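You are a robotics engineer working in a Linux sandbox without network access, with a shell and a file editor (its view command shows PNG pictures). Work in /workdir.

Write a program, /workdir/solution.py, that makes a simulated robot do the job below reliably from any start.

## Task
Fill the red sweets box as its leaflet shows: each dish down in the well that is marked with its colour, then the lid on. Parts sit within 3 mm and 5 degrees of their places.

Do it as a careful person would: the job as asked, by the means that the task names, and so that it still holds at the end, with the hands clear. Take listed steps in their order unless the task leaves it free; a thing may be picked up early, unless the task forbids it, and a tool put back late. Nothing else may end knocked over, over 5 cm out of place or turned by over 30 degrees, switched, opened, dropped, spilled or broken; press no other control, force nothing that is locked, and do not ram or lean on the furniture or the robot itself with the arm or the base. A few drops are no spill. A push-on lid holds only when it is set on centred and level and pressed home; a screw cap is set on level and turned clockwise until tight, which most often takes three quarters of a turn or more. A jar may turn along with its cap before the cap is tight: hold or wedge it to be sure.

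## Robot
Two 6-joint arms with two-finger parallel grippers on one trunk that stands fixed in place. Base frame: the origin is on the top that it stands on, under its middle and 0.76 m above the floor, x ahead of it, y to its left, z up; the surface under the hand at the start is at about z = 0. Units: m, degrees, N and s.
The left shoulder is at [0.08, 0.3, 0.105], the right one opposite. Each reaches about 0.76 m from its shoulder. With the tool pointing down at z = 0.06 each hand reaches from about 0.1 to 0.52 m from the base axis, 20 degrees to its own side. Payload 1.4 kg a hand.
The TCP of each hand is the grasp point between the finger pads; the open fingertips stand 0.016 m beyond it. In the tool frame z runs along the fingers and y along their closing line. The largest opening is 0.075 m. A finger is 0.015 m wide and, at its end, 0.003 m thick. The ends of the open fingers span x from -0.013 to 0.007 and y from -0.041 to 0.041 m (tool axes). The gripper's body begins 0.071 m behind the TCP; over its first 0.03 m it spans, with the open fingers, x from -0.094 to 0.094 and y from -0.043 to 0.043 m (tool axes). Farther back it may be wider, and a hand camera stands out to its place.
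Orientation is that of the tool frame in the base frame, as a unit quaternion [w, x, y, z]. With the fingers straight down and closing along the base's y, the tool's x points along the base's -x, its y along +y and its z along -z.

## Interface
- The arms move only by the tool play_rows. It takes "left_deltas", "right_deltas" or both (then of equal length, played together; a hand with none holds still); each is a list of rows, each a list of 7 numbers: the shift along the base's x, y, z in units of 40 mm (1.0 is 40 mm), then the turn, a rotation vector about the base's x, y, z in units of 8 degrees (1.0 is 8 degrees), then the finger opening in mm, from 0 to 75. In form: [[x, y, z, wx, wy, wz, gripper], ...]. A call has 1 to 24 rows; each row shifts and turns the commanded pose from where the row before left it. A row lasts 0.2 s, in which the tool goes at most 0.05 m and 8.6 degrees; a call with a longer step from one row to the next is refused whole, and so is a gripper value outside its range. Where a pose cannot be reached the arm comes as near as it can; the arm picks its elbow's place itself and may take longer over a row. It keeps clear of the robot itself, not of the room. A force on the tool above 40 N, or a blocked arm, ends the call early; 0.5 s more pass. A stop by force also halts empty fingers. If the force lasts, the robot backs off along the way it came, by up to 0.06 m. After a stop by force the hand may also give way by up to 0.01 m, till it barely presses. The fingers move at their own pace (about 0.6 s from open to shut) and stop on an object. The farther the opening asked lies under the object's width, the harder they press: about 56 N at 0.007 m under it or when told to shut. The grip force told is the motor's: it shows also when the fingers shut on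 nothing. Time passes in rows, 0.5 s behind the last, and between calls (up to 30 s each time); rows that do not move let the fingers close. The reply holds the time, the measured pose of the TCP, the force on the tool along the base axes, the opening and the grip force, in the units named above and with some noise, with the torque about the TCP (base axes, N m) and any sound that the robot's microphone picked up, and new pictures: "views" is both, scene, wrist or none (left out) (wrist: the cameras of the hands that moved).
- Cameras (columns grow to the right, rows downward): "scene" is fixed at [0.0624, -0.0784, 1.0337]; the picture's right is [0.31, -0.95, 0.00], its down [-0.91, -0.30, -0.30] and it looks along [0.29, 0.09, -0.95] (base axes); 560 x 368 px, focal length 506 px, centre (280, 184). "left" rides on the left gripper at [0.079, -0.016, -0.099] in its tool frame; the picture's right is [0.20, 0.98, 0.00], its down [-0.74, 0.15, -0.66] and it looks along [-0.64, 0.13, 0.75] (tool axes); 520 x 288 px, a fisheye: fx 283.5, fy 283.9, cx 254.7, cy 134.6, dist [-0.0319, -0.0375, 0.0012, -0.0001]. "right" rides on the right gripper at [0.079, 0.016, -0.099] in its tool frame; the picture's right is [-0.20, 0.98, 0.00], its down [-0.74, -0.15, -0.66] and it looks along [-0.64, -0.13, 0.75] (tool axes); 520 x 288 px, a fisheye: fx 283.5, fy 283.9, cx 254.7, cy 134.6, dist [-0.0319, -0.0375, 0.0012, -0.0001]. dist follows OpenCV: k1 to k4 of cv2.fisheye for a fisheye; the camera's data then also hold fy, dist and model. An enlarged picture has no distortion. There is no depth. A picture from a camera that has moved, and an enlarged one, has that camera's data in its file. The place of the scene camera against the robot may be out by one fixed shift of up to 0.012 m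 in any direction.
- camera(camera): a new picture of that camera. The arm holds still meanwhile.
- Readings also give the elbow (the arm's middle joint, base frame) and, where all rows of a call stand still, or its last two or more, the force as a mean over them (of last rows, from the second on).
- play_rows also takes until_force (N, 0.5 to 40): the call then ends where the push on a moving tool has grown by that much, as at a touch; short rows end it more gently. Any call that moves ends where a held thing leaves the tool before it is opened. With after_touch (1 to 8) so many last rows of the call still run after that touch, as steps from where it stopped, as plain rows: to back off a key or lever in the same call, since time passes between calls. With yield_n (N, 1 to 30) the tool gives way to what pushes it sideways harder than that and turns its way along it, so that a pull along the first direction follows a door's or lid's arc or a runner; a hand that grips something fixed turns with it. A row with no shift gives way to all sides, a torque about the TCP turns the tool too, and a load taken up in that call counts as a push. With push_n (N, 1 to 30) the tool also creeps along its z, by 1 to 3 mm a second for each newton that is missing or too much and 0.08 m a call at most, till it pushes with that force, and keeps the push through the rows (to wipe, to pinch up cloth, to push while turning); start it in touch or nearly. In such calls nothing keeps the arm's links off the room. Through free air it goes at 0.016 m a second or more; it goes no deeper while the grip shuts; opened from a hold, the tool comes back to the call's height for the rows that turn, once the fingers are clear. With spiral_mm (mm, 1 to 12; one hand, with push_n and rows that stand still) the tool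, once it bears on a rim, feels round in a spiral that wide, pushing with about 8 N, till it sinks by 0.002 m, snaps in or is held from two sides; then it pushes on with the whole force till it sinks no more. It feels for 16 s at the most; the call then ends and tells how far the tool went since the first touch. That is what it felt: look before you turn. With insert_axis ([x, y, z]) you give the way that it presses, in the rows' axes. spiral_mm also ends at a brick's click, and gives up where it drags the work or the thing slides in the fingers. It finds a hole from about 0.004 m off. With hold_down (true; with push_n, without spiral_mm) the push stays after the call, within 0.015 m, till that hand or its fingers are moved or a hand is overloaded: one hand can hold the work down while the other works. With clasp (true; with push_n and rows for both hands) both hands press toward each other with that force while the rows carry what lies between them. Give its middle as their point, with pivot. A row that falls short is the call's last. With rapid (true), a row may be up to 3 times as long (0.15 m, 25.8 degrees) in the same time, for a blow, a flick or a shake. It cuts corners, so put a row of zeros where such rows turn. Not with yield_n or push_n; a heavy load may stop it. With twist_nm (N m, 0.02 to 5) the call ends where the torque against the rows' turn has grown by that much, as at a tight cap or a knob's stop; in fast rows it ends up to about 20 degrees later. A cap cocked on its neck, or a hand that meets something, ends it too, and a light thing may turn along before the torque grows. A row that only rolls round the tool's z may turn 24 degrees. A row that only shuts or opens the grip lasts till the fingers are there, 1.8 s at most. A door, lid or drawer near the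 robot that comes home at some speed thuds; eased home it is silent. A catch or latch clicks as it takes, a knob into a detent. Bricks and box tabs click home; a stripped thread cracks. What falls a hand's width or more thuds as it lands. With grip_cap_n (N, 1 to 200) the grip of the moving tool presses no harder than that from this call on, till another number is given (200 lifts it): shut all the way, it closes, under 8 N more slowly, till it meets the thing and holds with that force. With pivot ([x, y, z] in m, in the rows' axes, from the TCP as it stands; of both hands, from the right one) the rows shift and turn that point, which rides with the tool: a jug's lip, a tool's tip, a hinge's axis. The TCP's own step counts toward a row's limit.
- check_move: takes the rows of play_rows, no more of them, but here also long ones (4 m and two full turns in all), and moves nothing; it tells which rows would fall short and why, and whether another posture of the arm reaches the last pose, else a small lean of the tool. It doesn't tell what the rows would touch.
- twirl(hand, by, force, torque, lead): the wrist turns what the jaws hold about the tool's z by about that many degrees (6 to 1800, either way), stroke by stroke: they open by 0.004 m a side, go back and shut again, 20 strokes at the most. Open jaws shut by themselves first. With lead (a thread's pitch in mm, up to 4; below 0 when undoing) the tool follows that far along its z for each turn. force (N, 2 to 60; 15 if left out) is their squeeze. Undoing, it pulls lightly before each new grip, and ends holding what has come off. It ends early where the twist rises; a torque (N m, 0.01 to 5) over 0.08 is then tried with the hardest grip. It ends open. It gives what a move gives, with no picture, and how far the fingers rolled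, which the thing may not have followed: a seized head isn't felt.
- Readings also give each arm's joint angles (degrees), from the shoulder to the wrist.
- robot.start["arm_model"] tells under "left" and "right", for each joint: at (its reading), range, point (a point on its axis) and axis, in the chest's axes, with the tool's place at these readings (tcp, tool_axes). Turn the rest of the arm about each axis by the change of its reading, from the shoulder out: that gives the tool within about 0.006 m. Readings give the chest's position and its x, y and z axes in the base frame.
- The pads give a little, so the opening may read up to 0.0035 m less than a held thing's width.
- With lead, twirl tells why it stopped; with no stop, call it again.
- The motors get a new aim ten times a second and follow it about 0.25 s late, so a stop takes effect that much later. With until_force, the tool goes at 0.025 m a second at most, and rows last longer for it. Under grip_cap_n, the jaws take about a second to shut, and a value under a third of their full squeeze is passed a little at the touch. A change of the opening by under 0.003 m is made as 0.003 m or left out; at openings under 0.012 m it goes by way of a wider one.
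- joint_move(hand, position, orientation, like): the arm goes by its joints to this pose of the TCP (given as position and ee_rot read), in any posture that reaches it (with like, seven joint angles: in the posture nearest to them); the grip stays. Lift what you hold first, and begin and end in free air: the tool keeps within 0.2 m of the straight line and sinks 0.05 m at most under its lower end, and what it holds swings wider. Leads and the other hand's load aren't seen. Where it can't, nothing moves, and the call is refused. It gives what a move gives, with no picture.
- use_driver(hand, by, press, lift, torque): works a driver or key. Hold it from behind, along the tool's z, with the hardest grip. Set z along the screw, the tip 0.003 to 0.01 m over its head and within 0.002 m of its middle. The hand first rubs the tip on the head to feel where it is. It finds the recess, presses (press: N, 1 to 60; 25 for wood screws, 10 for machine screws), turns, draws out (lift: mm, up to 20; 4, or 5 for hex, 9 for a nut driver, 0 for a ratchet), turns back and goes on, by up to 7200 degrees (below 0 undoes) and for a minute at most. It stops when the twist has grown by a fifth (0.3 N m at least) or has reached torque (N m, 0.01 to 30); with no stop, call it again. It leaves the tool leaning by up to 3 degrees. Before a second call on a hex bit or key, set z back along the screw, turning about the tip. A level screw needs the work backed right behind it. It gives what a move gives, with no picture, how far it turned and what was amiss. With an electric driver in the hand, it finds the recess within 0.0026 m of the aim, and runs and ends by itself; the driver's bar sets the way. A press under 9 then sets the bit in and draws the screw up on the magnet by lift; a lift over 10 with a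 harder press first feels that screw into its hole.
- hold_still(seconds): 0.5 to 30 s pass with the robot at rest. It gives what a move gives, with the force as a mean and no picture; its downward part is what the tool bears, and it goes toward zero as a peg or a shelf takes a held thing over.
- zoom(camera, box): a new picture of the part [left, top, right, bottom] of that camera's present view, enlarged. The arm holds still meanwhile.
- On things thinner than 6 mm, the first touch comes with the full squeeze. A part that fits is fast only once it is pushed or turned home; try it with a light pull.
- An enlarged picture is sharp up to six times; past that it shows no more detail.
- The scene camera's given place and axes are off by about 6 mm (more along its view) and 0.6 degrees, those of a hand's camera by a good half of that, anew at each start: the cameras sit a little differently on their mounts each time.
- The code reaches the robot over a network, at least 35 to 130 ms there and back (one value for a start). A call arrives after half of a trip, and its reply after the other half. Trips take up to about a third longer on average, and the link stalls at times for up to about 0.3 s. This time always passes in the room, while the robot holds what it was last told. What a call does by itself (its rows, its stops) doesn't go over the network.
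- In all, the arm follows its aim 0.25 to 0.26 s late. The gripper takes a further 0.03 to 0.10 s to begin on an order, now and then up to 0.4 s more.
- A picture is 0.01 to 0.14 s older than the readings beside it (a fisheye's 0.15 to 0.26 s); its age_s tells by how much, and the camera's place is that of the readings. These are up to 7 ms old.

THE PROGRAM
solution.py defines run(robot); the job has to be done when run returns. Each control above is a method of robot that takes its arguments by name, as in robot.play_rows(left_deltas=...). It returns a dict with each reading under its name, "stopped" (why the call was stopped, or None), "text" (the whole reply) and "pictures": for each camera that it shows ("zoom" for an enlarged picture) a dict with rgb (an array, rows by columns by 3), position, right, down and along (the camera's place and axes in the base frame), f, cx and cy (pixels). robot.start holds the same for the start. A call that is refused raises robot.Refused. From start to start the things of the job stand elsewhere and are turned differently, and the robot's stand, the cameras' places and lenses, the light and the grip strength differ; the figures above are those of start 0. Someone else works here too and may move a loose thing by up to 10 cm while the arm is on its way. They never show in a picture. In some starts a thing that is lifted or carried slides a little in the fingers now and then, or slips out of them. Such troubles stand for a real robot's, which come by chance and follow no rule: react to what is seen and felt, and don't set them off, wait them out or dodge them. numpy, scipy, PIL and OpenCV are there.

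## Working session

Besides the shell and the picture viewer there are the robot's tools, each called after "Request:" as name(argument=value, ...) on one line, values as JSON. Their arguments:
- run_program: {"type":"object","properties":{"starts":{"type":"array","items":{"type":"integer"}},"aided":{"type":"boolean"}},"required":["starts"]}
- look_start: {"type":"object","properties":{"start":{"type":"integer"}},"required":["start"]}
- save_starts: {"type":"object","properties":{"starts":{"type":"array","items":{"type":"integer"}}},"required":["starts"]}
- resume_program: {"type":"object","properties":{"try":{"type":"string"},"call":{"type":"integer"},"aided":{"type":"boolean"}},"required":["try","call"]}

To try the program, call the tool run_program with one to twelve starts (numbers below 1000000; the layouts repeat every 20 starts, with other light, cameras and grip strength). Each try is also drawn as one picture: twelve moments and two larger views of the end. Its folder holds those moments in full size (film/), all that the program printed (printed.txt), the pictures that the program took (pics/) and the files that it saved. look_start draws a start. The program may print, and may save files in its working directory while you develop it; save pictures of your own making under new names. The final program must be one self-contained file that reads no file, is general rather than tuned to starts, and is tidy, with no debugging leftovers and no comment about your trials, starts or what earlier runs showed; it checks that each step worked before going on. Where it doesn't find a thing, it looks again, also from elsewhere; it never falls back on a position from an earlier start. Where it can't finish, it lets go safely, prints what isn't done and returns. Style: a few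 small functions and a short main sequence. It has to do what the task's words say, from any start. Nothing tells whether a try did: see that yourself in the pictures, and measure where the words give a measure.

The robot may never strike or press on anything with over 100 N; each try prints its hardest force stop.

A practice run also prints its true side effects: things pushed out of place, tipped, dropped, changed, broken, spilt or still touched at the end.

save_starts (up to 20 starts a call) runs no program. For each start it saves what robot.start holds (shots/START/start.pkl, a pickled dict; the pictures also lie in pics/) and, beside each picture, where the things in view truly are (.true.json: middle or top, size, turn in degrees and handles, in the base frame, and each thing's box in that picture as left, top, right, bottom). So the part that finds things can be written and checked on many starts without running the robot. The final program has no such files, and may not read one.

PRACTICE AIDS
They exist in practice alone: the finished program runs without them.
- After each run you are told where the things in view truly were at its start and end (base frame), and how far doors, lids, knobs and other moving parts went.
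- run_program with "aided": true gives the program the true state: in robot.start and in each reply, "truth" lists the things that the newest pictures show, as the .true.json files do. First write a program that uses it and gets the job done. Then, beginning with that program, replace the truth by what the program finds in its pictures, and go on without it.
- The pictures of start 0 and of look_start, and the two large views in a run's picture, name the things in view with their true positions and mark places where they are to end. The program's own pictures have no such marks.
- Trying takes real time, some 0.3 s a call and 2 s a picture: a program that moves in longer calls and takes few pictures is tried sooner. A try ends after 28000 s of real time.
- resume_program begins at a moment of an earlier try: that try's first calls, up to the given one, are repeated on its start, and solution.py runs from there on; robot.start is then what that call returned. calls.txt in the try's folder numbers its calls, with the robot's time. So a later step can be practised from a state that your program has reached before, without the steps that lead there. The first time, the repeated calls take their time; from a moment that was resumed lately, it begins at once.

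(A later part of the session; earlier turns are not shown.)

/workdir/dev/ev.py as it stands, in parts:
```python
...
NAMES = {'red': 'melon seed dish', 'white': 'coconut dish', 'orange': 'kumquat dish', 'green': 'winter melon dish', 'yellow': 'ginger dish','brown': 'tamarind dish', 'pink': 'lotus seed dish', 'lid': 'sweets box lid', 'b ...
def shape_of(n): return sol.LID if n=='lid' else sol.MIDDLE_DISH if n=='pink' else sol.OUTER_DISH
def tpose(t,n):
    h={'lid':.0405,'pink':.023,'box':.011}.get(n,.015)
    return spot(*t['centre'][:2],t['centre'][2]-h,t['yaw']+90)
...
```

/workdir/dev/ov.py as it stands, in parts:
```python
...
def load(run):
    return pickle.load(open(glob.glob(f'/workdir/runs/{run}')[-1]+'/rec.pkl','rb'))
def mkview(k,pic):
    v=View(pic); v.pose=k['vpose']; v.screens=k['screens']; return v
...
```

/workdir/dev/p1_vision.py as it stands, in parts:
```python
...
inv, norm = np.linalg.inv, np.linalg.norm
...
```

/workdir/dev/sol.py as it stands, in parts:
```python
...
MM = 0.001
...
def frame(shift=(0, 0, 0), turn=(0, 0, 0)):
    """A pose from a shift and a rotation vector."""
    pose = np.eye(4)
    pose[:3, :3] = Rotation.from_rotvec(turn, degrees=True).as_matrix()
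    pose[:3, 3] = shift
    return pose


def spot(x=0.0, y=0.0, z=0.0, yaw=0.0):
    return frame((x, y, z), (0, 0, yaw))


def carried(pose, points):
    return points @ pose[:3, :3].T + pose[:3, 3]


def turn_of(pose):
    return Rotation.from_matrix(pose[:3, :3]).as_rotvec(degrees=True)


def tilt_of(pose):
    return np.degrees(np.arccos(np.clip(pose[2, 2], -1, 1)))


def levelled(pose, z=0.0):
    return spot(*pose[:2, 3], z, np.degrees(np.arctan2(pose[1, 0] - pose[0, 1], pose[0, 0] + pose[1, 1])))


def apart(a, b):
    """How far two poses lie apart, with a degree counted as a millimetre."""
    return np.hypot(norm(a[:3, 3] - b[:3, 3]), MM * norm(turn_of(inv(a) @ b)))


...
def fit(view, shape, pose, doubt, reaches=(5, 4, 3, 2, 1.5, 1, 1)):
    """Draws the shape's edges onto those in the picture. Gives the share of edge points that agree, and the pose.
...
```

```bash
cd /workdir; f() { n=$(grep -n "SETBACK bring" runs/$1/log.txt | head -1 | cut -d: -f1); sed -n "$((n-$2)),$((n+$3))p" runs/$1/log.txt | cut -c1-230 | sed 's/^ *//'; echo; }; f 011_start8 45 3; grep -E "bring|survey" runs/011_start8/log.txt | cut -c1-100 | head -30
```

```text
[293 384s] > steer 
[294 384s] sight pink True (463.9,-164.1,-3.6 yaw 8.1 tilt 0.8,-0.6) shares 1.00  ([0.466, -0.165, 0.023], 6.0, 0)
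[295 386s] right 2 rows d [ -4.7  19.6 -44.6] [1.1 0.2 1.9] -> [ 463.2 -166.5   78.4] F [1.6, 0.0, 0.3] gap 0.068 {'until_force': 15} 
[296 386s] sight pink True (463.1,-164.6,-4.7 yaw 8.2 tilt -2.4,1.3) shares 0.98  ([0.466, -0.165, 0.023], 6.0, 0)
[297 388s] right 2 rows d [  0.9   3.2 -32.1] [-3.7  1.1  0.3] -> [ 463.7 -162.9   46.1] F [-1.9, 0.4, -0.3] gap 0.068 {'until_force': 12} 
[298 390s] right 3 rows d [0. 0. 0.] [0. 0. 0.] -> [ 464.  -163.1   45.7] F [-2.1, -0.9, 1.2] gap 0.0555  
[299 391s] right 3 rows d [ 0.   0.  74.7] [-0. -0. -0.] -> [ 463.6 -163.5  118.5] F [-1.6, -0.7, -2.3] gap 0.0555  
[300 391s] sight pink True (463.2,-163.3,69.7 yaw 8.5 tilt -0.1,0.3) shares 0.82 0.82 0.82 0.82 0.82  ([0.466, -0.165, 0.096], 6.0, 0)
[300 391s] > lower_into_box 
[301 394s] right 24 rows d [-242.8  -32.3   30.3] [  0.2   2.  124.2] -> [ 238.8 -225.   147.1] F [-0.1, 0.7, -1.9] gap 0.0555   right hand out of reach, approached as far as the arm can: row 12 (row 12: joint 4 at its end (1 
[302 395s] right 21 rows d [133.2 196.6 -30. ] [ -0.4   1.9 109.6] -> [ 238.2 -223.6  146.2] F [-1.3, 0.4, -2.4] gap 0.0555   right hand out of reach, approached as far as the arm can: row 1 (row 1: joint 4 at its end (1 is at
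[303 396s] right 24 rows d [-33.   59.9   2.6] [ -0.8   2.7 158. ] -> [ 236.  -224.3  146.2] F [0.2, 0.1, -1.2] gap 0.0555   right hand out of reach, approached as far as the arm can: row 3 (row 3: joint 4 at its end (1 is at 
[304 397s] right 11 rows d [148.8 164.4 -30. ] [-0.3  0.5 43.1] -> [ 287.8 -168.9  144.7] F [-1.1, -0.5, -1.8] gap 0.0555   right hand out of reach, approached as far as the arm can: row 3 (row 3: joint 4 at its end (1 is at t
[305 399s] right 24 rows d [-87.6   0.5   4.1] [ -1.1   2.5 147.1] -> [ 228.7 -202.6  146.8] F [0.3, -0.4, 0.0] gap 0.0555   right hand out of reach, approached as far as the arm can: row 5 (row 5: joint 4 at its end (1 is at 
[306 400s] right 11 rows d [153.8 169.2 -30. ] [-0.2  0.5 44.1] -> [ 267.  -163.6  144.5] F [-0.8, -0.4, -1.5] gap 0.0555   right hand out of reach, approached as far as the arm can: row 3 (row 3: joint 4 at its end (1 is at t
[307 400s] sight pink True (268.0,-163.0,96.2 yaw 58.5 tilt -1.2,-1.4) shares 0.84 0.84 0.84 0.83 0.84  ([0.269, -0.161, 0.119], 55.0, 2)
[307 400s] sight box True (342.9,2.9,1.9 yaw 2.5 tilt 0.7,0.2) shares 0.60 0.95 0.95 0.72 0.95 REL (-82.4,-161.4,83.8 yaw 56.0 tilt -1.8,-1.0) ([0.355, 0.0, 0.011], 0.0, 0)
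[308 403s] right 23 rows d [ 76.  165.2 -24.3] [   2.9   -1.2 -176. ] -> [ 292.1 -107.9  135.6] F [1.1, 0.6, -1.1] gap 0.0555   right hand out of reach, approached as far as the arm can: row 9 (row 9: joint 6 at its end (1 is 
[308 403s] > steer 
[309 403s] sight pink True (293.0,-107.5,86.6 yaw -2.3 tilt 0.2,-1.3) shares 0.97  ([0.293, -0.108, 0.113], -5.0, 1)
[309 403s] sight box True (350.4,3.1,-1.2 yaw 2.3 tilt -0.1,-2.0) shares 0.72 0.86 0.87 0.86 0.72 REL (-58.7,-108.3,77.9 yaw -4.6 tilt 0.1,0.8) ([0.355, 0.0, 0.011], 0.0, 0)
[310 404s] right 15 rows d [ 54.7 111.  -39.9] [   3.8   -2.4 -115.3] -> [ 293.5 -108.4  135.3] F [-0.7, -0.2, -1.9] gap 0.0555 {'until_force': 15}  right hand out of reach, approached as far as the arm can: row 1 (row 1: jo
[311 404s] sight pink True (294.2,-108.0,86.3 yaw -2.5 tilt 0.2,-1.0) shares 0.97  ([0.293, -0.108, 0.113], -5.0, 1)
[311 404s] sight box True (351.9,1.9,-1.1 yaw 2.2 tilt -0.6,-2.8) shares 0.88 REL (-57.5,-108.6,77.2 yaw -4.7 tilt 0.5,1.9) ([0.355, 0.0, 0.011], 0.0, 0)
[312 405s] right 15 rows d [ 53.4 111.2 -39.5] [   4.    -3.7 -115.2] -> [ 293.4 -109.6  134.8] F [0.5, -0.5, -0.9] gap 0.0555 {'until_force': 15}  right hand out of reach, approached as far as the arm can: row 1 (row 1: joi
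[313 405s] sight pink True (294.2,-109.2,85.8 yaw -2.8 tilt 0.3,-1.0) shares 0.97  ([0.293, -0.109, 0.112], -5.0, 1)
[313 405s] sight box True (352.2,1.7,-0.7 yaw 2.3 tilt -1.0,-3.6) shares 0.94 REL (-57.0,-110.0,76.2 yaw -5.1 tilt 1.0,2.6) ([0.355, 0.0, 0.011], 0.0, 0)
[314 406s] right 15 rows d [ 52.6 112.8 -38.6] [   4.5   -4.5 -114.7] -> [ 293.6 -109.6  134.6] F [0.8, 1.6, -1.0] gap 0.0555 {'until_force': 15}  right hand out of reach, approached as far as the arm can: row 1 (row 1: join
[315 406s] sight pink True (294.4,-109.2,85.5 yaw -2.8 tilt 0.2,-1.1) shares 0.97  ([0.293, -0.109, 0.112], -5.0, 1)
[315 406s] sight box True (352.0,1.6,-0.9 yaw 2.3 tilt -1.0,-3.5) shares 0.93 REL (-56.7,-109.9,76.2 yaw -5.1 tilt 0.9,2.5) ([0.355, 0.0, 0.011], 0.0, 0)
[316 407s] right 15 rows d [ 52.3 112.6 -38.7] [   4.5   -4.4 -114.7] -> [ 294.9 -111.4  134.5] F [0.5, 0.3, -1.0] gap 0.0555 {'until_force': 15}  right hand out of reach, approached as far as the arm can: row 1 (row 1: join
[317 407s] sight pink True (295.8,-111.0,85.3 yaw -3.2 tilt 0.3,-1.3) shares 0.97  ([0.295, -0.111, 0.112], -6.0, 1)
[317 407s] sight box True (352.3,1.3,-0.7 yaw 2.3 tilt -1.1,-3.7) shares 0.95 REL (-55.3,-111.6,75.6 yaw -5.5 tilt 1.0,2.5) ([0.355, 0.0, 0.011], 0.0, 0)
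[318 408s] right 15 rows d [ 51.  114.3 -38.2] [   4.9   -4.5 -114.3] -> [ 295.5 -111.8  133.7] F [0.3, 0.6, -1.1] gap 0.0555 {'until_force': 15}  right hand out of reach, approached as far as the arm can: row 1 (row 1: join
[319 408s] sight pink True (296.2,-111.2,84.6 yaw -3.6 tilt 0.5,-1.0) shares 0.96  ([0.295, -0.111, 0.111], -6.0, 1)
[319 408s] sight box True (352.2,1.5,-0.5 yaw 2.2 tilt -1.1,-3.6) shares 0.95 REL (-54.7,-112.0,74.7 yaw -5.8 tilt 1.2,2.7) ([0.355, 0.0, 0.011], 0.0, 0)
[320 409s] right 15 rows d [ 50.3 114.8 -37.3] [   4.4   -4.3 -114. ] -> [ 296.  -112.9  133.6] F [-0.2, 0.6, -1.2] gap 0.0555 {'until_force': 15}  right hand out of reach, approached as far as the arm can: row 1 (row 1: joi
[321 409s] sight pink True (296.7,-112.3,84.5 yaw -3.9 tilt 0.5,-1.0) shares 0.96  ([0.296, -0.112, 0.111], -6.0, 1)
[321 409s] sight box True (351.7,1.3,-0.6 yaw 2.2 tilt -0.9,-3.5) shares 0.95 REL (-54.1,-112.7,74.7 yaw -6.1 tilt 1.0,2.6) ([0.355, 0.0, 0.011], 0.0, 0)
[322 410s] right 15 rows d [ 49.6 115.5 -37.3] [   4.3   -4.1 -113.8] -> [ 297.  -113.3  133.8] F [-1.5, 0.6, -1.4] gap 0.0555 {'until_force': 15}  right hand out of reach, approached as far as the arm can: row 1 (row 1: joi
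[323 410s] sight pink True (297.8,-112.6,84.7 yaw -3.9 tilt 0.7,-1.1) shares 0.96  ([0.297, -0.113, 0.111], -6.0, 1)
[323 410s] sight box True (352.1,1.8,-0.3 yaw 2.2 tilt -0.7,-3.5) shares 0.95 REL (-53.4,-113.2,75.1 yaw -6.1 tilt 1.0,2.4) ([0.355, 0.0, 0.011], 0.0, 0)
[324 411s] right 15 rows d [ 49.  116.  -37.1] [   4.5   -3.6 -113.7] -> [ 297.6 -114.   133.7] F [-2.0, -0.5, -1.7] gap 0.0555 {'until_force': 15}  right hand out of reach, approached as far as the arm can: row 1 (row 1: jo
[324 411s] ! SETBACK steer the hand does not get to its place
[324 411s] ! SETBACK lower_into_box the hand does not get to its place
[324 411s] ! SETBACK bring the hand does not get to its place
[325 412s] right 1 rows d [0. 0. 0.] [ 0. -0.  0.] -> [ 297.7 -114.1  133.6] F [-2.1, 0.0, -2.2] gap 0.0555  
[325 412s] > set_down 
[326 414s] right 10 rows d [-87.5  13.9 -14.4] [-1.1  1.  34.3] -> [ 212.7 -100.3  120.1] F [0.5, 1.1, 0.2] gap 0.0555  

[2 0s] > bring red
  [87 141s] < survey box(349.8,-9.2,0.0 yaw 0.2 tilt 0.0,0.0) red(442.6,184.8,0.0 yaw -4.0 tilt 0.0,
[117 177s] < bring ('red', '(0.0,0.1,0.0 yaw -0.2 tilt 0.0,0.0)')
[117 177s] > bring white
  [144 212s] < survey box(354.6,-0.8,0.7 yaw 1.7 tilt 0.3,-0.4) white(165.5,-8.2,0.0 yaw 42.2 tilt 0
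[170 238s] < bring ('white', '(0.5,0.1,0.0 yaw -0.1 tilt 0.0,0.0)')
[170 238s] > bring orange
[196 267s] < bring ('orange', '(-0.9,1.0,0.0 yaw 0.0 tilt 0.0,0.0)')
[196 267s] > bring green
[225 297s] < bring ('green', '(-0.5,-0.2,0.0 yaw 0.1 tilt 0.0,0.0)')
[225 297s] > bring yellow
[257 330s] < bring ('yellow', '(-0.9,0.9,0.0 yaw 0.1 tilt 0.0,0.0)')
[257 330s] > bring brown
[284 362s] < bring ('brown', '(-0.6,0.2,0.0 yaw 0.2 tilt 0.0,0.0)')
[284 362s] > bring pink
  [324 411s] ! SETBACK bring the hand does not get to its place
[330 421s] > bring pink
[357 448s] < bring ('pink', '(0.5,-0.2,0.0 yaw 60.3 tilt 0.0,0.0)')
[357 448s] > bring lid
[387 478s] < bring ('lid', '(0.9,0.7,0.0 yaw 0.2 tilt 0.0,0.0)')
```

```bash
cd /workdir/dev; python3 ov.py 011_start6 1.5 211 217 225 229
```

```text
(no output)
```

View /workdir/tmp/a.png

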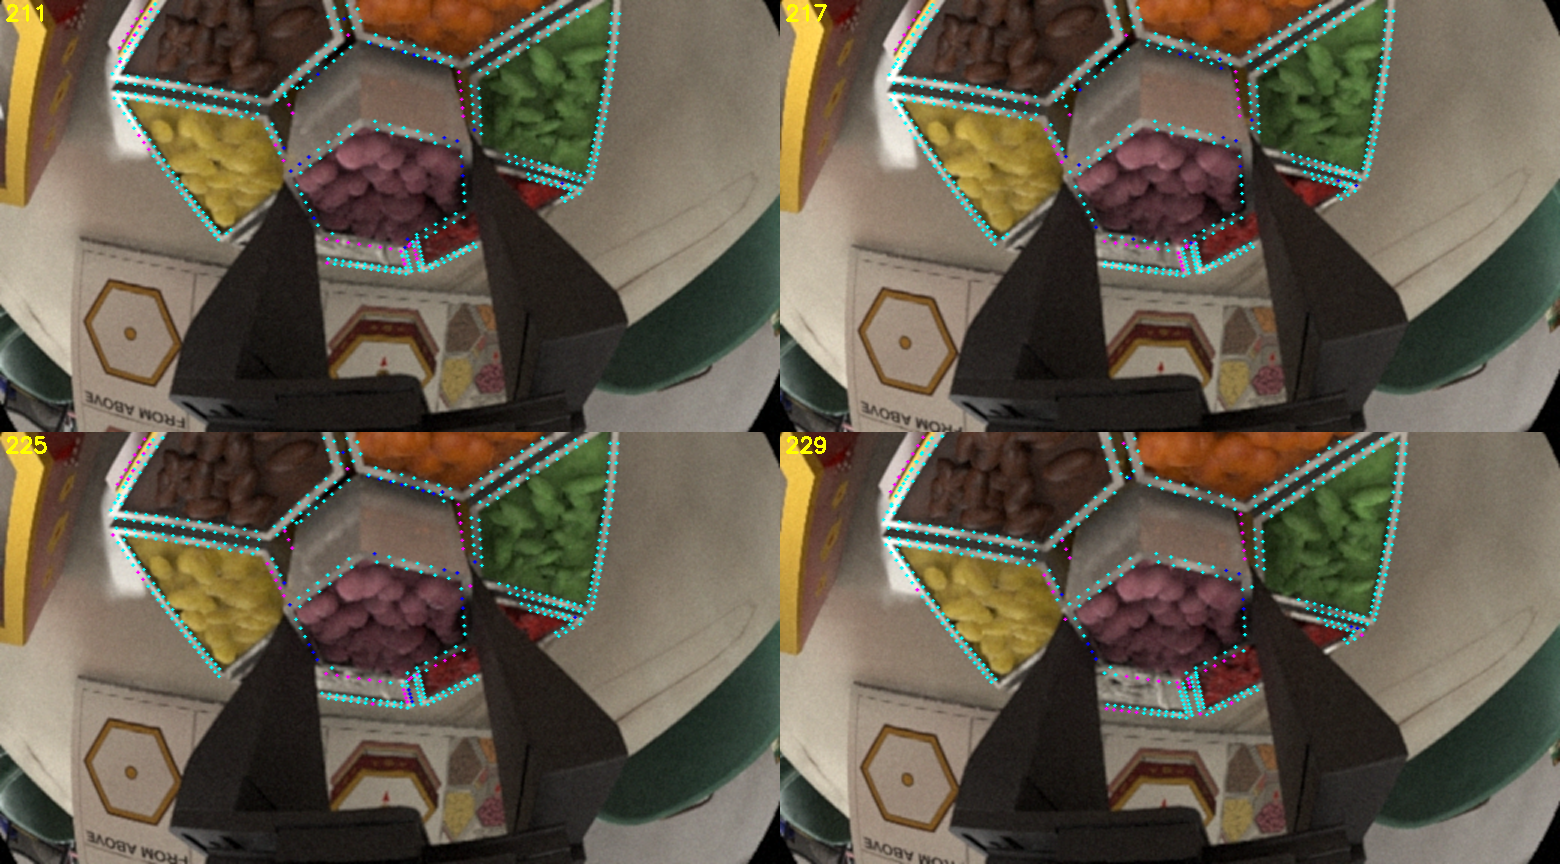

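```bash
cd /workdir; sed -n '209,216p' runs/011_start6/calls.txt | cut -c1-200; cat > solution.py <<'EOF'
def run(robot):
    print(robot.start["right_position"])
    r = robot.play_rows(right_deltas=[[0,0,0,0,0,0,0]]*3, push_n=6, spiral_mm=5, insert_axis=[0,0,-1], views="wrist")
    print(r["text"][:1500])
    r = robot.play_rows(right_deltas=[[0,0,0,0,0,0,0]]*2, views="none")
    print(r["right_position"], r["right_force"], [ (t["name"],t["centre"],t["tilt"]) for t in r["truth"] if "lotus" in t["name"] or "base" in t["name"]])
EOF
```

```text
209 263.2 s camera
210 264.2 s play_rows
211 264.4 s camera
212 265.9 s play_rows
213 266.0 s camera
214 266.9 s play_rows
215 267.1 s camera
216 268.0 s play_rows
```

Request:
resume_program(try="011_start6", call=213, aided=true)

```text
start 6: the program ran to its end; ended at 284 s after 2 calls; force stops 0; side effects: mut dish6 is still touched; picture: runs/012_start6/film.png
truly, at the start (base frame, m): sweets box base middle [0.355, 0.0, 0.011], turned -90.0 degrees; coconut dish middle [0.162, 0.013, 0.015], turned -178.0 degrees; melon seed dish middle [0.449, 0.202, 0.015], turned -81.0 degrees; winter melon dish middle [0.196, 0.268, 0.015], turned 123.0 degrees; kumquat dish middle [0.358, 0.195, 0.015], turned -82.0 degrees; tamarind dish middle [0.323, 0.324, 0.015], turned -85.0 degrees; ginger dish middle [0.495, 0.343, 0.015], turned -82.0 degrees; lotus seed dish middle [0.47, -0.165, 0.023], turned -80.0 degrees; sweets box lid middle [0.314, -0.296, 0.041], turned -85.0 degrees; sweets box leaflet middle [0.631, 0.025, 0.133], turned -88.0 degrees
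truly, at the end (base frame, m): sweets box base middle [0.355, 0.0, 0.011], turned -90.0 degrees; coconut dish middle [0.419, 0.0, 0.027], turned -90.0 degrees; melon seed dish middle [0.387, 0.056, 0.027], turned -30.0 degrees; winter melon dish middle [0.323, 0.056, 0.027], turned 30.0 degrees; kumquat dish middle [0.29, 0.0, 0.027], turned 90.0 degrees; tamarind dish middle [0.322, -0.055, 0.027], turned 150.0 degrees; ginger dish middle [0.387, -0.056, 0.027], turned -150.0 degrees; lotus seed dish middle [0.354, 0.003, 0.045], turned -89.0 degrees; sweets box lid middle [0.334, -0.24, 0.041], turned -84.0 degrees; sweets box leaflet middle [0.631, 0.025, 0.133], turned -88.0 degrees
[0.3516, -0.0045, 0.0704]
time_s: 283.3
left_position: [0.1201, 0.4488, 0.1416]
left_ee_rot: [-0.01, -0.575, 0.817, -0.035]
left_force: [-0.2, -0.5, -0.3]
left_mean force: [0.1, 0.04, 0.0]
left_wrist_torque: [-0.01, -0.02, -0.05]
left_opening: 0.0653
left_finger_force: 0.0
left_joint angles: [-70.6, -11.9, 0.0, 112.1, 82.9, 87.4, -0.4]
left_elbow: [0.049, 0.2681, 0.3632]
right_position: [0.3558, -0.0013, 0.0696]
right_ee_rot: [0.058, -0.253, 0.965, 0.023]
right_force: [0.4, 0.3, 8.2]
right_mean force: [0.29, -0.69, 5.8]
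right_wrist_torque: [0.21, 0.04, 0.02]
right_opening: 0.0554
right_finger_force: 56.7
right_joint angles: [44.1, 37.5, 0.0, 66.6, 68.8, 90.9, 14.7]
right_elbow: [0.19, -0.1741, 0.3151]
right joints allow a turn about the tool's z of: [100.0, -140.0]
the right tool went since the first touch: [0.0038, 0.0033, 0.0006]
chest position: [-0.0002, 0.0, 0.1049]
chest axes: [[1.0, 0.0, 0.0001], [0.0, 1.0, 0.0], [-0.0001, 0.0, 1.0]]
[0.3559, -0.0012, 0.0696] [0.5, -0.6, 8.2] [('sweets box base', [0.355, 0.0, 0.011], 0), ('lotus seed dish', [0.354, 0.003, 0.045], 3)]
```

```bash
cd /workdir/dev; cat > t19.py <<'EOF'
from ev import *
name0=sys.argv[1]
for run in sys.argv[2:]:
    rec=load(run); truth={}; last=None; ref=None; print(run)
    st=rec[0][2]
    for name,a,r in rec:
        if name!='sight':
            for t in r.get('truth') or []: truth[t['name']]=t
            if name=='play_rows': gaps={h:r[h+'_opening'] for h in ('left','right')}
            continue
        if a['name']==name0 and a['ok']:
            held=min(gaps.values())<.06
            if held:
                rel=inv(a['vpose'])@a['pose']
                if ref is None: ref=rel
                d=inv(ref)@rel@spot(z=.023)@spot(z=-.0); d[2,3]-=.023
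                w=a['pose'][:3,:3]@d[:3,3]
                line=f"  {a['n']} drift(base) {w*1e3} turn {turn_of(d)} dist {norm(rel[:3,3])*1e3:.1f} z {a['pose'][2,3]*1e3:.0f}"
                last=(a,line); print(line)
            else: ref=None; last=None
        elif a['name']=='box' and last and last[0]['n']==a['n'] and a['ok']:
            T=tpose(truth[NAMES[name0]],name0); B=tpose(truth[NAMES['box']],'box'); h={'pink':.023,'lid':.0405}.get(name0,.015)
            c=carried(inv(a['pose'])@last[0]['pose'],np.array([0,0,h])); 
            k=round((turn_of(levelled(inv(B)@a['pose']))[2])/60); c=spot(yaw=60*k)[:3,:3]@c
            print('        err',(c-carried(inv(B)@T,np.array([0,0,h])))*1e3,'tilt est %.1f true %d'%(tilt_of(inv(a['pose'])@last[0]['pose']),truth[NAMES[name0]]['tilt']), 'box tilt %.1f'%tilt_of(a['pose']))
EOF
python3 t19.py pink 011_start6 011_start1 011_start2 010_start5 | awk '/err/{printf "%s\n",$0; next} {printf "\n%s",$0}' | grep -v '^$' | cut -c1-170
```

```text
011_start6
  196 drift(base) [ 0. -0. -0.] turn [-0. -0. -0.] dist 166.6 z 70
  198 drift(base) [-0.1 -0.3  0.2] turn [-0.4 -0.2  0.2] dist 166.4 z 71        err [ 1.3 -0.1 -0.2] tilt est 0.5 true 1 box tilt 0.4
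  200 drift(base) [-0.2 -0.4  0.7] turn [-0.4 -0.6  0.2] dist 165.9 z 72        err [ 1.6  0.7 -0.2] tilt est 1.0 true 1 box tilt 0.2
  202 drift(base) [-1.1 -0.5  1.7] turn [-0.1 -0.5  0.1] dist 164.6 z 52        err [ 0.4 -0.1  1.1] tilt est 0.2 true 1 box tilt 0.3
  203 drift(base) [-1.  -0.5  1.6] turn [-0.1 -0.5  0. ] dist 164.7 z 52        err [ 0.5 -0.1  1. ] tilt est 0.2 true 1 box tilt 0.3
  205 drift(base) [ 0.3  0.  -0.8] turn [-0.4  0.3  0.2] dist 167.3 z 29        err [ 1.1  0.2 -0.9] tilt est 0.8 true 1 box tilt 0.4
  207 drift(base) [ 2.3 -0.2 -1.2] turn [-0.7 -1.7 -0.1] dist 169.2 z 26        err [ 3.6  0.1 -1.3] tilt est 1.4 true 1 box tilt 0.5
  209 drift(base) [ 0.5 -0.7  0.2] turn [-1.1 -1.2 -0.6] dist 166.8 z 32        err [ 2.1 -0.1 -0.5] tilt est 0.3 true 1 box tilt 0.5
  211 drift(base) [ 1.  -0.6 -0.4] turn [-1.1 -1.  -0.5] dist 167.6 z 29        err [3.1 0.5 0.2] tilt est 0.4 true 1 box tilt 0.4
  213 drift(base) [ 0.5 -1.3  0.6] turn [-2.1 -1.5 -0.9] dist 166.3 z 25        err [ 1.8 -0.9  0.8] tilt est 0.9 true 1 box tilt 0.4
  215 drift(base) [ 2.4 -1.4 -0.2] turn [-2.2 -2.8 -1.1] dist 168.5 z 30        err [ 3.3 -1.2 -1.5] tilt est 2.0 true 1 box tilt 0.5
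  217 drift(base) [ 2.1 -1.3 -0.4] turn [-2.  -2.4 -1.3] dist 168.3 z 29        err [ 3.2 -1.  -0.5] tilt est 0.5 true 3 box tilt 0.4
  219 drift(base) [ 0.8 -1.1  0.2] turn [-1.7 -1.3 -0.8] dist 166.8 z 23        err [ 1.6 -0.9 -0.1] tilt est 2.0 true 4 box tilt 0.5
  221 drift(base) [ 0.9 -1.   0.5] turn [-1.5 -1.7 -0.8] dist 166.8 z 30        err [ 1.7 -0.9  0.1] tilt est 1.7 true 4 box tilt 0.4
  223 drift(base) [ 2.3 -0.8 -0.4] turn [-1.8 -2.5 -0.2] dist 168.6 z 27        err [ 4.3 -0.6 -0.7] tilt est 0.8 true 2 box tilt 0.5
  225 drift(base) [ 0.9 -1.   0.5] turn [-1.6 -1.7 -0.4] dist 166.8 z 30        err [ 2.  -0.3  0.5] tilt est 0.3 true 2 box tilt 0.5
  227 drift(base) [ 1.  -1.   0.3] turn [-1.5 -1.5 -0.6] dist 167.0 z 31        err [ 1.7 -1.  -0.5] tilt est 0.5 true 2 box tilt 0.4
  229 drift(base) [-0.1 -1.4  1.2] turn [-1.8 -1.2 -1.3] dist 165.5 z 24        err [ 1.6 -1.6  1.1] tilt est 0.9 true 2 box tilt 0.4
  233 drift(base) [-0.4 -0.6  0.1] turn [-1.   0.6 -0.6] dist 166.0 z 70
  246 drift(base) [-0.  0. -0.] turn [-0. -0. -0.] dist 174.6 z 70
  248 drift(base) [ 0.2 -0.2  0.9] turn [0.2 0.  0.1] dist 173.7 z 71        err [0.7 0.1 0.5] tilt est 0.6 true 1 box tilt 0.7
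  250 drift(base) [ 0.3 -0.1  0.9] turn [ 0.1 -0.   0. ] dist 173.7 z 73        err [-0.   0.1 -0.6] tilt est 0.1 true 1 box tilt 0.9
  252 drift(base) [ 0.2 -0.2  0.4] turn [-0.1 -0.   0.2] dist 174.1 z 50        err [ 0.7  0.4 -0.3] tilt est 0.7 true 1 box tilt 0.9
  253 drift(base) [ 0.2 -0.2  0.4] turn [-0.  -0.1  0.1] dist 174.1 z 50        err [ 0.8  0.4 -0.3] tilt est 0.7 true 1 box tilt 0.9
  255 drift(base) [ 0.2 -0.2  0.4] turn [-0.1 -0.1  0.1] dist 174.2 z 31        err [ 0.1  0.5 -0.9] tilt est 0.2 true 0 box tilt 0.9
  257 drift(base) [ 0.2 -0.2  0.5] turn [-0.3 -0.   0. ] dist 174.1 z 30        err [ 0.3  0.4 -0.6] tilt est 0.4 true 0 box tilt 0.9
  259 drift(base) [ 0.2 -0.2  0.5] turn [-0.1 -0.   0.1] dist 174.1 z 30        err [ 0.1  0.4 -0.9] tilt est 0.4 true 0 box tilt 0.8
  261 drift(base) [ 0.2 -0.1  0.3] turn [ 0.  -0.1 -0. ] dist 174.3 z 15        err [ 1.   0.1 -0.9] tilt est 0.8 true 0 box tilt 0.9
011_start1
  217 drift(base) [-0. -0.  0.] turn [ 0. -0. -0.] dist 169.6 z 69
  219 drift(base) [-1.5  0.5 -4.7] turn [ 1.3 -0.3  0.7] dist 172.2 z 66        err [-0.9  0.1  1.1] tilt est 1.4 true 0 box tilt 0.5
  221 drift(base) [-0.6  0.7 -5.7] turn [ 1.3 -0.   0. ] dist 173.5 z 69        err [ 0.1  0.6 -1. ] tilt est 0.6 true 1 box tilt 0.6
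  223 drift(base) [-0.8  0.8 -5.8] turn [1.3 0.2 0.6] dist 173.3 z 50        err [ 0.4  0.5 -0.5] tilt est 0.4 true 1 box tilt 0.4
  224 drift(base) [-0.8  0.8 -5.8] turn [1.3 0.2 0.4] dist 173.4 z 50        err [ 0.4  0.5 -0.5] tilt est 0.4 true 1 box tilt 0.4
  226 drift(base) [-1.6  0.6 -4.7] turn [ 1.5 -0.3  0.5] dist 172.1 z 31        err [-0.4 -0.2  1.1] tilt est 0.5 true 1 box tilt 0.4
  228 drift(base) [ 1.   1.  -4.9] turn [ 2.1 -2.4 -0.1] dist 174.6 z 26        err [2.3 0.3 1.2] tilt est 2.2 true 1 box tilt 0.4
  230 drift(base) [-0.   0.6 -6.5] turn [ 0.8 -0.2 -0.1] dist 174.6 z 26        err [ 1.3  0.5 -1. ] tilt est 1.8 true 2 box tilt 0.4
  232 drift(base) [ 0.9  1.1 -6.2] turn [ 1.5 -1.2  0.1] dist 175.2 z 27        err [ 1.8  1.1 -0.8] tilt est 0.3 true 1 box tilt 0.5
  234 drift(base) [-0.1  0.6 -6.4] turn [ 0.8 -0.1 -0.3] dist 174.2 z 13        err [ 1.3 -0.2  0.6] tilt est 0.6 true 1 box tilt 0.4
011_start2
  255 drift(base) [ 0.  0. -0.] turn [0. 0. 0.] dist 164.9 z 71
  257 drift(base) [-0.6 -0.3  1.3] turn [-0.  -0.7 -0.3] dist 163.6 z 72        err [0.7 1.2 1.8] tilt est 0.9 true 0 box tilt 1.1
  259 drift(base) [-2.1 -0.6  3.7] turn [ 0.2 -1.7  0. ] dist 161.0 z 73        err [0.5 1.1 5.1] tilt est 1.0 true 1 box tilt 1.3
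  261 drift(base) [-1.5 -0.5  2.6] turn [ 0.1 -1.  -0.1] dist 162.2 z 50        err [-1.1 -0.6  2.9] tilt est 0.7 true 1 box tilt 0.6
  262 drift(base) [-1.5 -0.5  2.6] turn [ 0.1 -1.1 -0.1] dist 162.1 z 50        err [-1.1 -0.6  3. ] tilt est 0.8 true 1 box tilt 0.6
  264 drift(base) [-0.2 -0.2  0.4] turn [-0.2 -0.3 -0.2] dist 164.5 z 27        err [ 0.1 -0.3  1. ] tilt est 1.0 true 1 box tilt 0.4
  266 drift(base) [ 0.3  0.  -0.6] turn [-0.2  0.  -0.2] dist 165.5 z 26        err [ 0.6 -0.1  0.5] tilt est 0.8 true 1 box tilt 0.4
  268 drift(base) [ 0.3 -0.1 -0.5] turn [-0.4  0.  -0.4] dist 165.4 z 30        err [ 1.  0. -0.] tilt est 0.4 true 0 box tilt 0.5
  270 drift(base) [-0.9 -1.4  1.3] turn [-1.7 -0.7 -1.6] dist 163.2 z 15        err [-0.7 -0.9  1.8] tilt est 1.6 true 0 box tilt 0.4
010_start5
  260 drift(base) [0. 0. 0.] turn [-0.  0. -0.] dist 172.6 z 70
  263 drift(base) [-0.  -0.  -0.4] turn [ 0.2 -0.2 -0.3] dist 172.9 z 68        err [ 0.1 -0.8 -0.2] tilt est 0.5 true 1 box tilt 0.2
  265 drift(base) [-0.  -0.  -0.5] turn [ 0.2 -0.3 -0.2] dist 173.1 z 73        err [-0.  -0.3  0.2] tilt est 0.1 true 1 box tilt 0.2
  267 drift(base) [-0.1 -0.  -0.8] turn [ 0.2 -0.3 -0.2] dist 173.3 z 53        err [ 0.1 -0.6  0.8] tilt est 0.2 true 1 box tilt 0.1
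  268 drift(base) [-0.1 -0.  -0.8] turn [ 0.2 -0.3 -0.2] dist 173.3 z 53        err [-0.  -0.7  0.2] tilt est 0.3 true 1 box tilt 0.2
  270 drift(base) [-0.1 -0.1 -0.7] turn [ 0.2 -0.3 -0.2] dist 173.2 z 30        err [-0.1  0.2 -0.5] tilt est 0.1 true 1 box tilt 0.3
  272 drift(base) [-0.1 -0.1 -0.6] turn [ 0.2 -0.4 -0.2] dist 173.1 z 15        err [ 0.2 -0.5  0.1] tilt est 0.2 true 0 box tilt 0.3
```

```bash
cd /workdir/dev; cat > t20.py <<'EOF'
from ev import *
import os,pickle
def seqs(runs):
    out=[]
    for run in runs:
        rec=load(run); truth={}; cur=None; last=None; gaps={'l':1}
        for name,a,r in rec:
            if name!='sight':
                for t in r.get('truth') or []: truth[t['name']]=t
                if name=='play_rows':
                    gaps={h:r[h+'_opening'] for h in ('left','right')}
                    if not any(.008<g<.06 for g in gaps.values()): cur=None
                continue
            if a['name'] in ('look',): continue
            if a['name']!='box':
                if a['ok'] and any(.008<g<.06 for g in gaps.values()):
                    if cur is None: cur=[]; out.append((run,a['name'],cur))
                    cur.append(dict(a=a,pic=r,T=tpose(truth[NAMES[a['name']]],a['name']),B=tpose(truth[NAMES['box']],'box'),box=None))
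            elif cur and cur[-1]['a']['n']==a['n'] and a['ok']: cur[-1]['box']=a['pose']
    return out
def err(d,pose,name):
    h={'pink':.023,'lid':.0405}.get(name,.015); c=carried(inv(d['box'])@pose,np.array([0,0,h]))
    k=round((turn_of(levelled(inv(d['B'])@d['box']))[2])/60); c=spot(yaw=60*k)[:3,:3]@c
    return (c-carried(inv(d['B'])@d['T'],np.array([0,0,h])))*1e3
if __name__=='__main__':
  S=seqs(['010_start5','010_start1','010_start4','011_start1','011_start2','011_start3','011_start4','011_start6','011_start8'])
  for tol,dt,dr in ((0,.5,.3),(.7,.5,.3),(1,.5,.3),(1.5,.5,.3),(1,1,.5),(1.5,1,.5),(2,1,.5)):
    E={}; upd=0; tot=0
    for run,name,q in S:
        sh=shape_of(name); rel=None
        for d in q:
            a=d['a']; v=mkview(a,d['pic'])
            if rel is None: pose=a['pose']
            else:
                pose=a['vpose']@rel; s,p=fit(v,sh,pose,(dt*MM,)*3+(dr,)*3,(2,1.5,1)); tot+=1
                if s<.7 or apart(p,pose)>tol*MM:
                    s,p=fit(v,sh,pose,(.005,)*3+(3,)*3); pose=p if s>.85 else a['pose']; upd+=1
            rel=inv(a['vpose'])@pose
            if d['box'] is not None and pose[2,3]-d['box'][2,3]<.035: E.setdefault(name if name in('pink','lid') else 'outer',[]).append(err(d,pose,name))
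    print(tol,dt,dr,upd,tot,*[f"| {k} n{len(e)} xy rms {np.sqrt((np.array(e)[:,:2]**2).sum(1).mean()):.2f} max {norm(np.array(e)[:,:2],axis=1).max():.1f} z {np.abs(np.array(e)[:,2]).max():.1f}" for k,e in E.items()])
EOF
python3 t20.py
```

```text
0 0.5 0.3 438 438 | outer n139 xy rms 1.27 max 8.7 z 2.8 | pink n31 xy rms 1.95 max 4.4 z 1.8 | lid n21 xy rms 2.32 max 3.6 z 2.1
0.7 0.5 0.3 12 438 | outer n139 xy rms 1.36 max 4.0 z 4.7 | pink n31 xy rms 1.04 max 2.3 z 4.4 | lid n21 xy rms 2.36 max 3.6 z 2.1
1 0.5 0.3 11 438 | outer n139 xy rms 1.36 max 4.0 z 4.7 | pink n31 xy rms 1.04 max 2.3 z 4.4 | lid n21 xy rms 2.36 max 3.6 z 2.1
1.5 0.5 0.3 8 438 | outer n139 xy rms 1.36 max 4.0 z 4.7 | pink n31 xy rms 1.04 max 2.3 z 4.4 | lid n21 xy rms 2.38 max 3.6 z 2.1
1 1 0.5 12 438 | outer n139 xy rms 1.36 max 4.0 z 4.7 | pink n31 xy rms 1.04 max 2.3 z 4.4 | lid n21 xy rms 2.36 max 3.6 z 2.1
1.5 1 0.5 11 438 | outer n139 xy rms 1.36 max 4.0 z 4.7 | pink n31 xy rms 1.04 max 2.3 z 4.4 | lid n21 xy rms 2.36 max 3.6 z 2.1
2 1 0.5 7 438 | outer n139 xy rms 1.36 max 4.0 z 4.7 | pink n31 xy rms 1.04 max 2.3 z 4.4 | lid n21 xy rms 2.38 max 3.6 z 2.1
```

```bash
cd /workdir/dev; cat > t21.py <<'EOF'
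from t20 import *
S=seqs(['010_start5','010_start1','010_start4','011_start1','011_start2','011_start3','011_start4','011_start6','011_start8'])
for run,name,q in S:
    rel=inv(q[0]['a']['vpose'])@q[0]['a']['pose']
    e0=[err(d,d['a']['vpose']@rel,name) for d in q if d['box'] is not None and d['a']['pose'][2,3]-d['box'][2,3]<.035]
    e1=[err(d,d['a']['pose'],name) for d in q if d['box'] is not None and d['a']['pose'][2,3]-d['box'][2,3]<.035]
    e2=[err(d,d['a']['pose'],name) for d in q if d['box'] is not None and .06>d['a']['pose'][2,3]-d['box'][2,3]>.035]
    if e0 and (max(norm(np.array(e0+e1)[:,:2],axis=1))>2 or name=='lid'): print(run,name,q[0]['a']['n'],len(e0),'first',np.mean(e0,0),'each',np.mean(e1,0),'max %.1f'%norm(np.array(e1)[:,:2],axis=1).max(),'mid',np.mean(e2,0))
EOF
python3 t21.py
```

```text
010_start5 white 58 3 first [ 0.4 -2.1 -1.3] each [ 0.2 -1.1 -0.9] max 1.1 mid [ 1.  -0.4 -0.3]
010_start5 lid 286 3 first [ 2.   0.8 17.8] each [1.3 0.1 1.1] max 1.6 mid [1.9 0.7 1.7]
010_start1 white 61 6 first [ 0.3  3.  -1.5] each [-0.4  1.1 -0.4] max 3.0 mid [ 0.4  1.4 -0.9]
011_start1 white 56 4 first [-0.1  3.1 -1.9] each [-0.9  0.9 -0.7] max 2.2 mid [-0.3 -1.5  1.7]
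011_start1 pink 217 5 first [ 1.4 -0.3  6. ] each [1.3 0.3 0.2] max 2.3 mid [ 0.4  0.5 -0.5]
011_start1 lid 247 5 first [ 2.8  2.2 10.3] each [2.6 1.9 0.4] max 3.4 mid [2.6 2.  0.6]
011_start2 yellow 174 8 first [0.4 0.5 1. ] each [0.4 0.7 1.1] max 2.6 mid [1.1 0.7 0.8]
011_start2 lid 283 5 first [ 0.6  0.9 10. ] each [ 0.3 -0.2 -0. ] max 0.9 mid [ 2.5 -1.6 -1.3]
011_start3 white 88 8 first [-0.   0.2  0.4] each [0.4 1.  0.8] max 8.7 mid [ 0.4 -0.3 -2.5]
011_start6 white 56 4 first [-0.1  1.1 -0.3] each [-0.3  0.6 -0.1] max 2.3 mid [ 1.   2.1 -0.8]
011_start6 brown 167 3 first [ 2.9 -0.7 -1.3] each [ 2.1 -0.2 -0.4] max 2.4 mid [ 1.9 -0.4 -1.3]
011_start6 pink 196 13 first [ 1.2  0.3 -0.2] each [ 2.4 -0.6 -0.2] max 4.4 mid [ 0.4 -0.1  1.1]
011_start6 lid 274 3 first [ 0.8  1.2 15.6] each [-0.2  1.  -1.4] max 1.1 mid [-0.4  0.2 -1.6]
011_start8 white 154 3 first [ 0.5 -1.6 -0.9] each [ 0.2 -1.  -0.8] max 1.4 mid [ 1.5 -0.3 -0.5]
011_start8 brown 268 3 first [ 2.4 -0.6 -1. ] each [1.3 0.1 0.2] max 1.9 mid [ 1.3 -0.1 -0.4]
011_start8 lid 369 5 first [ 2.7  2.  10.9] each [2.5 2.  0.6] max 3.6 mid [ 3.5  1.2 -0.2]
```

```bash
cd /workdir/dev; cat > t22.py <<'EOF'
from t20 import *
S=seqs(['010_start5','010_start1','010_start4','011_start1','011_start2','011_start3','011_start4','011_start6','011_start8'])
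for cap,tol,dt,dr,dd in ((99,.7,.5,.3,(5,3)),(5,.7,.5,.3,(5,3)),(3,.7,.5,.3,(5,3)),(5,.5,.5,.3,(5,3)),(5,1,1,1,(5,3)),(5,.7,.5,.3,(2,1.5)),(99,.7,.5,.3,(2,1.5))):
    E={}; upd=0; tot=0
    for run,name,q in S:
        sh=shape_of(name); rel=None; n=0
        for d in q:
            a=d['a']; v=mkview(a,d['pic'])
            if rel is None: pose=a['pose']; n=1
            else:
                pose=a['vpose']@rel; s,p=fit(v,sh,pose,(dt*MM,)*3+(dr,)*3,(2,1.5,1)); tot+=1
                if s<.7 or apart(p,pose)>tol*MM: n=0; upd+=1
                n+=1
                if n<=cap:
                    k=(5,3) if n==1 else dd
                    s,p=fit(v,sh,pose,(k[0]*MM,)*3+(k[1],)*3); p=p if s>.85 else a['pose']
                    e=inv(pose)@p; pose=pose@frame(e[:3,3]/n,turn_of(e)/n)
            rel=inv(a['vpose'])@pose
            if d['box'] is not None and pose[2,3]-d['box'][2,3]<.035: E.setdefault(name if name in('pink','lid','white') else 'outer',[]).append(err(d,pose,name))
    print(cap,tol,dt,dr,dd,upd,*[f"| {k} n{len(e)} rms {np.sqrt((np.array(e)[:,:2]**2).sum(1).mean()):.2f} max {norm(np.array(e)[:,:2],axis=1).max():.1f} z {np.abs(np.array(e)[:,2]).max():.1f}" for k,e in E.items()])
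EOF
python3 t22.py; sed -n '/bring white/,/< bring/p' ../runs/011_start3/log.txt | grep -E "sight|stopped" | cut -c1-170 | sed 's/^ *//' | tail -24
```

```text
99 0.7 0.5 0.3 (5, 3) 13 | outer n104 rms 1.00 max 2.6 z 2.6 | white n35 rms 1.38 max 2.4 z 2.2 | pink n31 rms 1.29 max 2.8 z 2.5 | lid n21 rms 2.33 max 3.6 z 2.1
5 0.7 0.5 0.3 (5, 3) 13 | outer n104 rms 1.02 max 2.8 z 2.6 | white n35 rms 1.59 max 2.9 z 3.3 | pink n31 rms 0.84 max 1.7 z 3.1 | lid n21 rms 2.33 max 3.6 z 2.1
3 0.7 0.5 0.3 (5, 3) 13 | outer n104 rms 1.04 max 2.9 z 2.6 | white n35 rms 1.48 max 2.7 z 3.7 | pink n31 rms 0.97 max 2.1 z 2.8 | lid n21 rms 2.32 max 3.6 z 2.1
5 0.5 0.5 0.3 (5, 3) 15 | outer n104 rms 1.02 max 2.8 z 2.6 | white n35 rms 1.59 max 2.9 z 3.3 | pink n31 rms 0.84 max 1.7 z 3.1 | lid n21 rms 2.30 max 3.5 z 2.1
5 1 1 1 (5, 3) 14 | outer n104 rms 1.02 max 2.8 z 2.6 | white n35 rms 1.47 max 2.9 z 2.0 | pink n31 rms 0.84 max 1.7 z 3.1 | lid n21 rms 2.33 max 3.6 z 2.1
5 0.7 0.5 0.3 (2, 1.5) 13 | outer n104 rms 1.03 max 2.8 z 2.6 | white n35 rms 1.80 max 3.8 z 3.3 | pink n31 rms 0.86 max 1.8 z 3.0 | lid n21 rms 2.32 max 3.6 z 2.1
99 0.7 0.5 0.3 (2, 1.5) 13 | outer n104 rms 1.01 max 2.7 z 2.6 | white n35 rms 1.57 max 3.1 z 2.2 | pink n31 rms 1.27 max 2.7 z 2.4 | lid n21 rms 2.33 max 3.6 z 2.1
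[92 117s] sight box True (303.9,3.1,2.0 yaw -35.5 tilt -0.2,-0.2) shares 0.97 REL (0.1,-0.0,55.8 yaw 0.1 tilt 0.1,-0.3) ([0.307, 0.005, 0.011], 86.0, 0)
[94 119s] sight white True (309.7,67.3,52.5 yaw 84.6 tilt -0.1,-0.0) shares 0.81 0.80 0.81 0.80 0.78  ([0.31, 0.068, 0.072], 86.0, 1)
[94 119s] sight box True (303.9,2.7,1.2 yaw -35.5 tilt -0.2,-0.2) shares 0.97 REL (0.3,0.4,39.6 yaw 0.1 tilt 0.0,-0.3) ([0.307, 0.005, 0.011], 86.0, 0)
[95 119s] sight white True (308.4,65.4,58.4 yaw 84.4 tilt -1.1,-0.2) shares 0.79 0.80 0.79 0.65 0.75  ([0.31, 0.068, 0.072], 86.0, 1)
[95 119s] sight box True (303.9,2.7,1.2 yaw -35.5 tilt -0.2,-0.2) shares 0.99 REL (-1.8,1.5,45.5 yaw -0.0 tilt -1.0,-0.5) ([0.307, 0.005, 0.011], 86.0, 0)
[97 121s] sight white True (311.2,67.4,28.3 yaw 85.2 tilt -0.7,-0.6) shares 0.83 0.83 0.83 0.75 0.83  ([0.312, 0.068, 0.042], 86.0, 1)
[97 121s] sight box True (304.7,3.2,1.0 yaw -35.3 tilt -0.4,-0.3) shares 0.97 REL (-0.0,-0.6,15.9 yaw 0.5 tilt -0.6,-1.1) ([0.307, 0.005, 0.011], 86.0, 0)
[99 123s] sight white True (302.8,67.9,13.8 yaw 84.5 tilt -2.1,0.2) shares 0.84 0.84 0.85 0.84 0.85  ([0.312, 0.069, 0.027], 86.0, 0)
[99 123s] sight box True (304.2,3.0,0.6 yaw -35.5 tilt -0.4,-0.2) shares 0.97 REL (0.0,7.6,1.7 yaw -0.1 tilt -2.2,-0.3) ([0.307, 0.005, 0.011], 86.0, 0)
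[101 124s] sight white True (311.3,67.4,17.6 yaw 84.5 tilt -1.6,0.1) shares 0.78 0.82 0.75 0.82 0.77  ([0.312, 0.069, 0.03], 86.0, 0)
[101 124s] sight box True (303.8,3.3,1.7 yaw -35.4 tilt -0.5,-0.1) shares 0.95 REL (0.1,-1.3,4.4 yaw -0.1 tilt -1.7,-0.4) ([0.307, 0.005, 0.011], 86.0, 0)
[103 125s] sight white True (310.0,67.7,28.2 yaw 85.5 tilt 1.0,-0.8) shares 0.87  ([0.312, 0.068, 0.042], 86.0, 2)
[103 125s] sight box True (304.0,3.0,1.6 yaw -35.3 tilt -0.5,-0.3) shares 0.95 REL (0.4,0.0,15.3 yaw 0.9 tilt 1.1,-1.4) ([0.307, 0.005, 0.011], 86.0, 0)
[105 126s] sight white True (312.4,68.5,25.8 yaw 84.2 tilt -1.9,-0.0) shares 0.87  ([0.311, 0.069, 0.04], 85.0, 2)
[105 126s] sight box True (305.1,3.5,2.2 yaw -35.4 tilt -0.4,-0.6) shares 0.99 REL (0.8,-1.3,12.3 yaw -0.4 tilt -1.5,-0.7) ([0.307, 0.005, 0.011], 86.0, 0)
[107 127s] sight white True (308.9,67.1,30.7 yaw 84.6 tilt 1.7,1.7) shares 0.86  ([0.311, 0.069, 0.044], 86.0, 4)
[107 127s] sight box True (304.4,3.0,1.8 yaw -35.3 tilt -0.5,-0.4) shares 0.95 REL (-0.3,1.3,17.6 yaw -0.1 tilt 1.9,1.1) ([0.307, 0.005, 0.011], 86.0, 0)
[109 128s] sight white True (309.9,66.3,27.3 yaw 84.4 tilt 0.3,0.9) shares 0.85 0.85 0.85 0.65 0.86  ([0.312, 0.069, 0.041], 86.0, 2)
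[109 128s] sight box True (303.3,2.0,1.1 yaw -35.7 tilt -0.4,-0.4) shares 0.98 REL (0.2,-0.2,14.8 yaw 0.1 tilt 0.4,0.4) ([0.307, 0.005, 0.011], 86.0, 0)
[110 130s] left 1 rows d [  0.    0.  -16.8] [ 0. -0. -0.] -> [307.1  68.1  48.4] F [-0.8, 0.5, -0.6] gap 0.0554 {'until_force': 10} stopped in row 1 (left hand): the
[111 130s] sight white True (308.7,67.2,14.7 yaw 84.6 tilt 0.4,0.8) shares 0.87  ([0.311, 0.07, 0.028], 86.0, 2)
[111 130s] sight box True (303.1,2.8,1.2 yaw -35.7 tilt -0.4,-0.4) shares 0.96 REL (0.2,0.8,2.1 yaw 0.2 tilt 0.6,0.3) ([0.307, 0.005, 0.011], 86.0, 0)
[114 133s] sight white True (309.0,66.3,14.7 yaw 84.0 tilt -0.1,0.3) shares 0.99  ([0.311, 0.069, 0.027], 86.0, 0)
[114 133s] sight box True (302.6,3.1,3.5 yaw -35.4 tilt -0.5,0.2) shares 0.97 REL (-0.8,-0.3,-0.4 yaw -0.6 tilt -0.5,-0.1) ([0.307, 0.005, 0.011], 86.0, 0)
```

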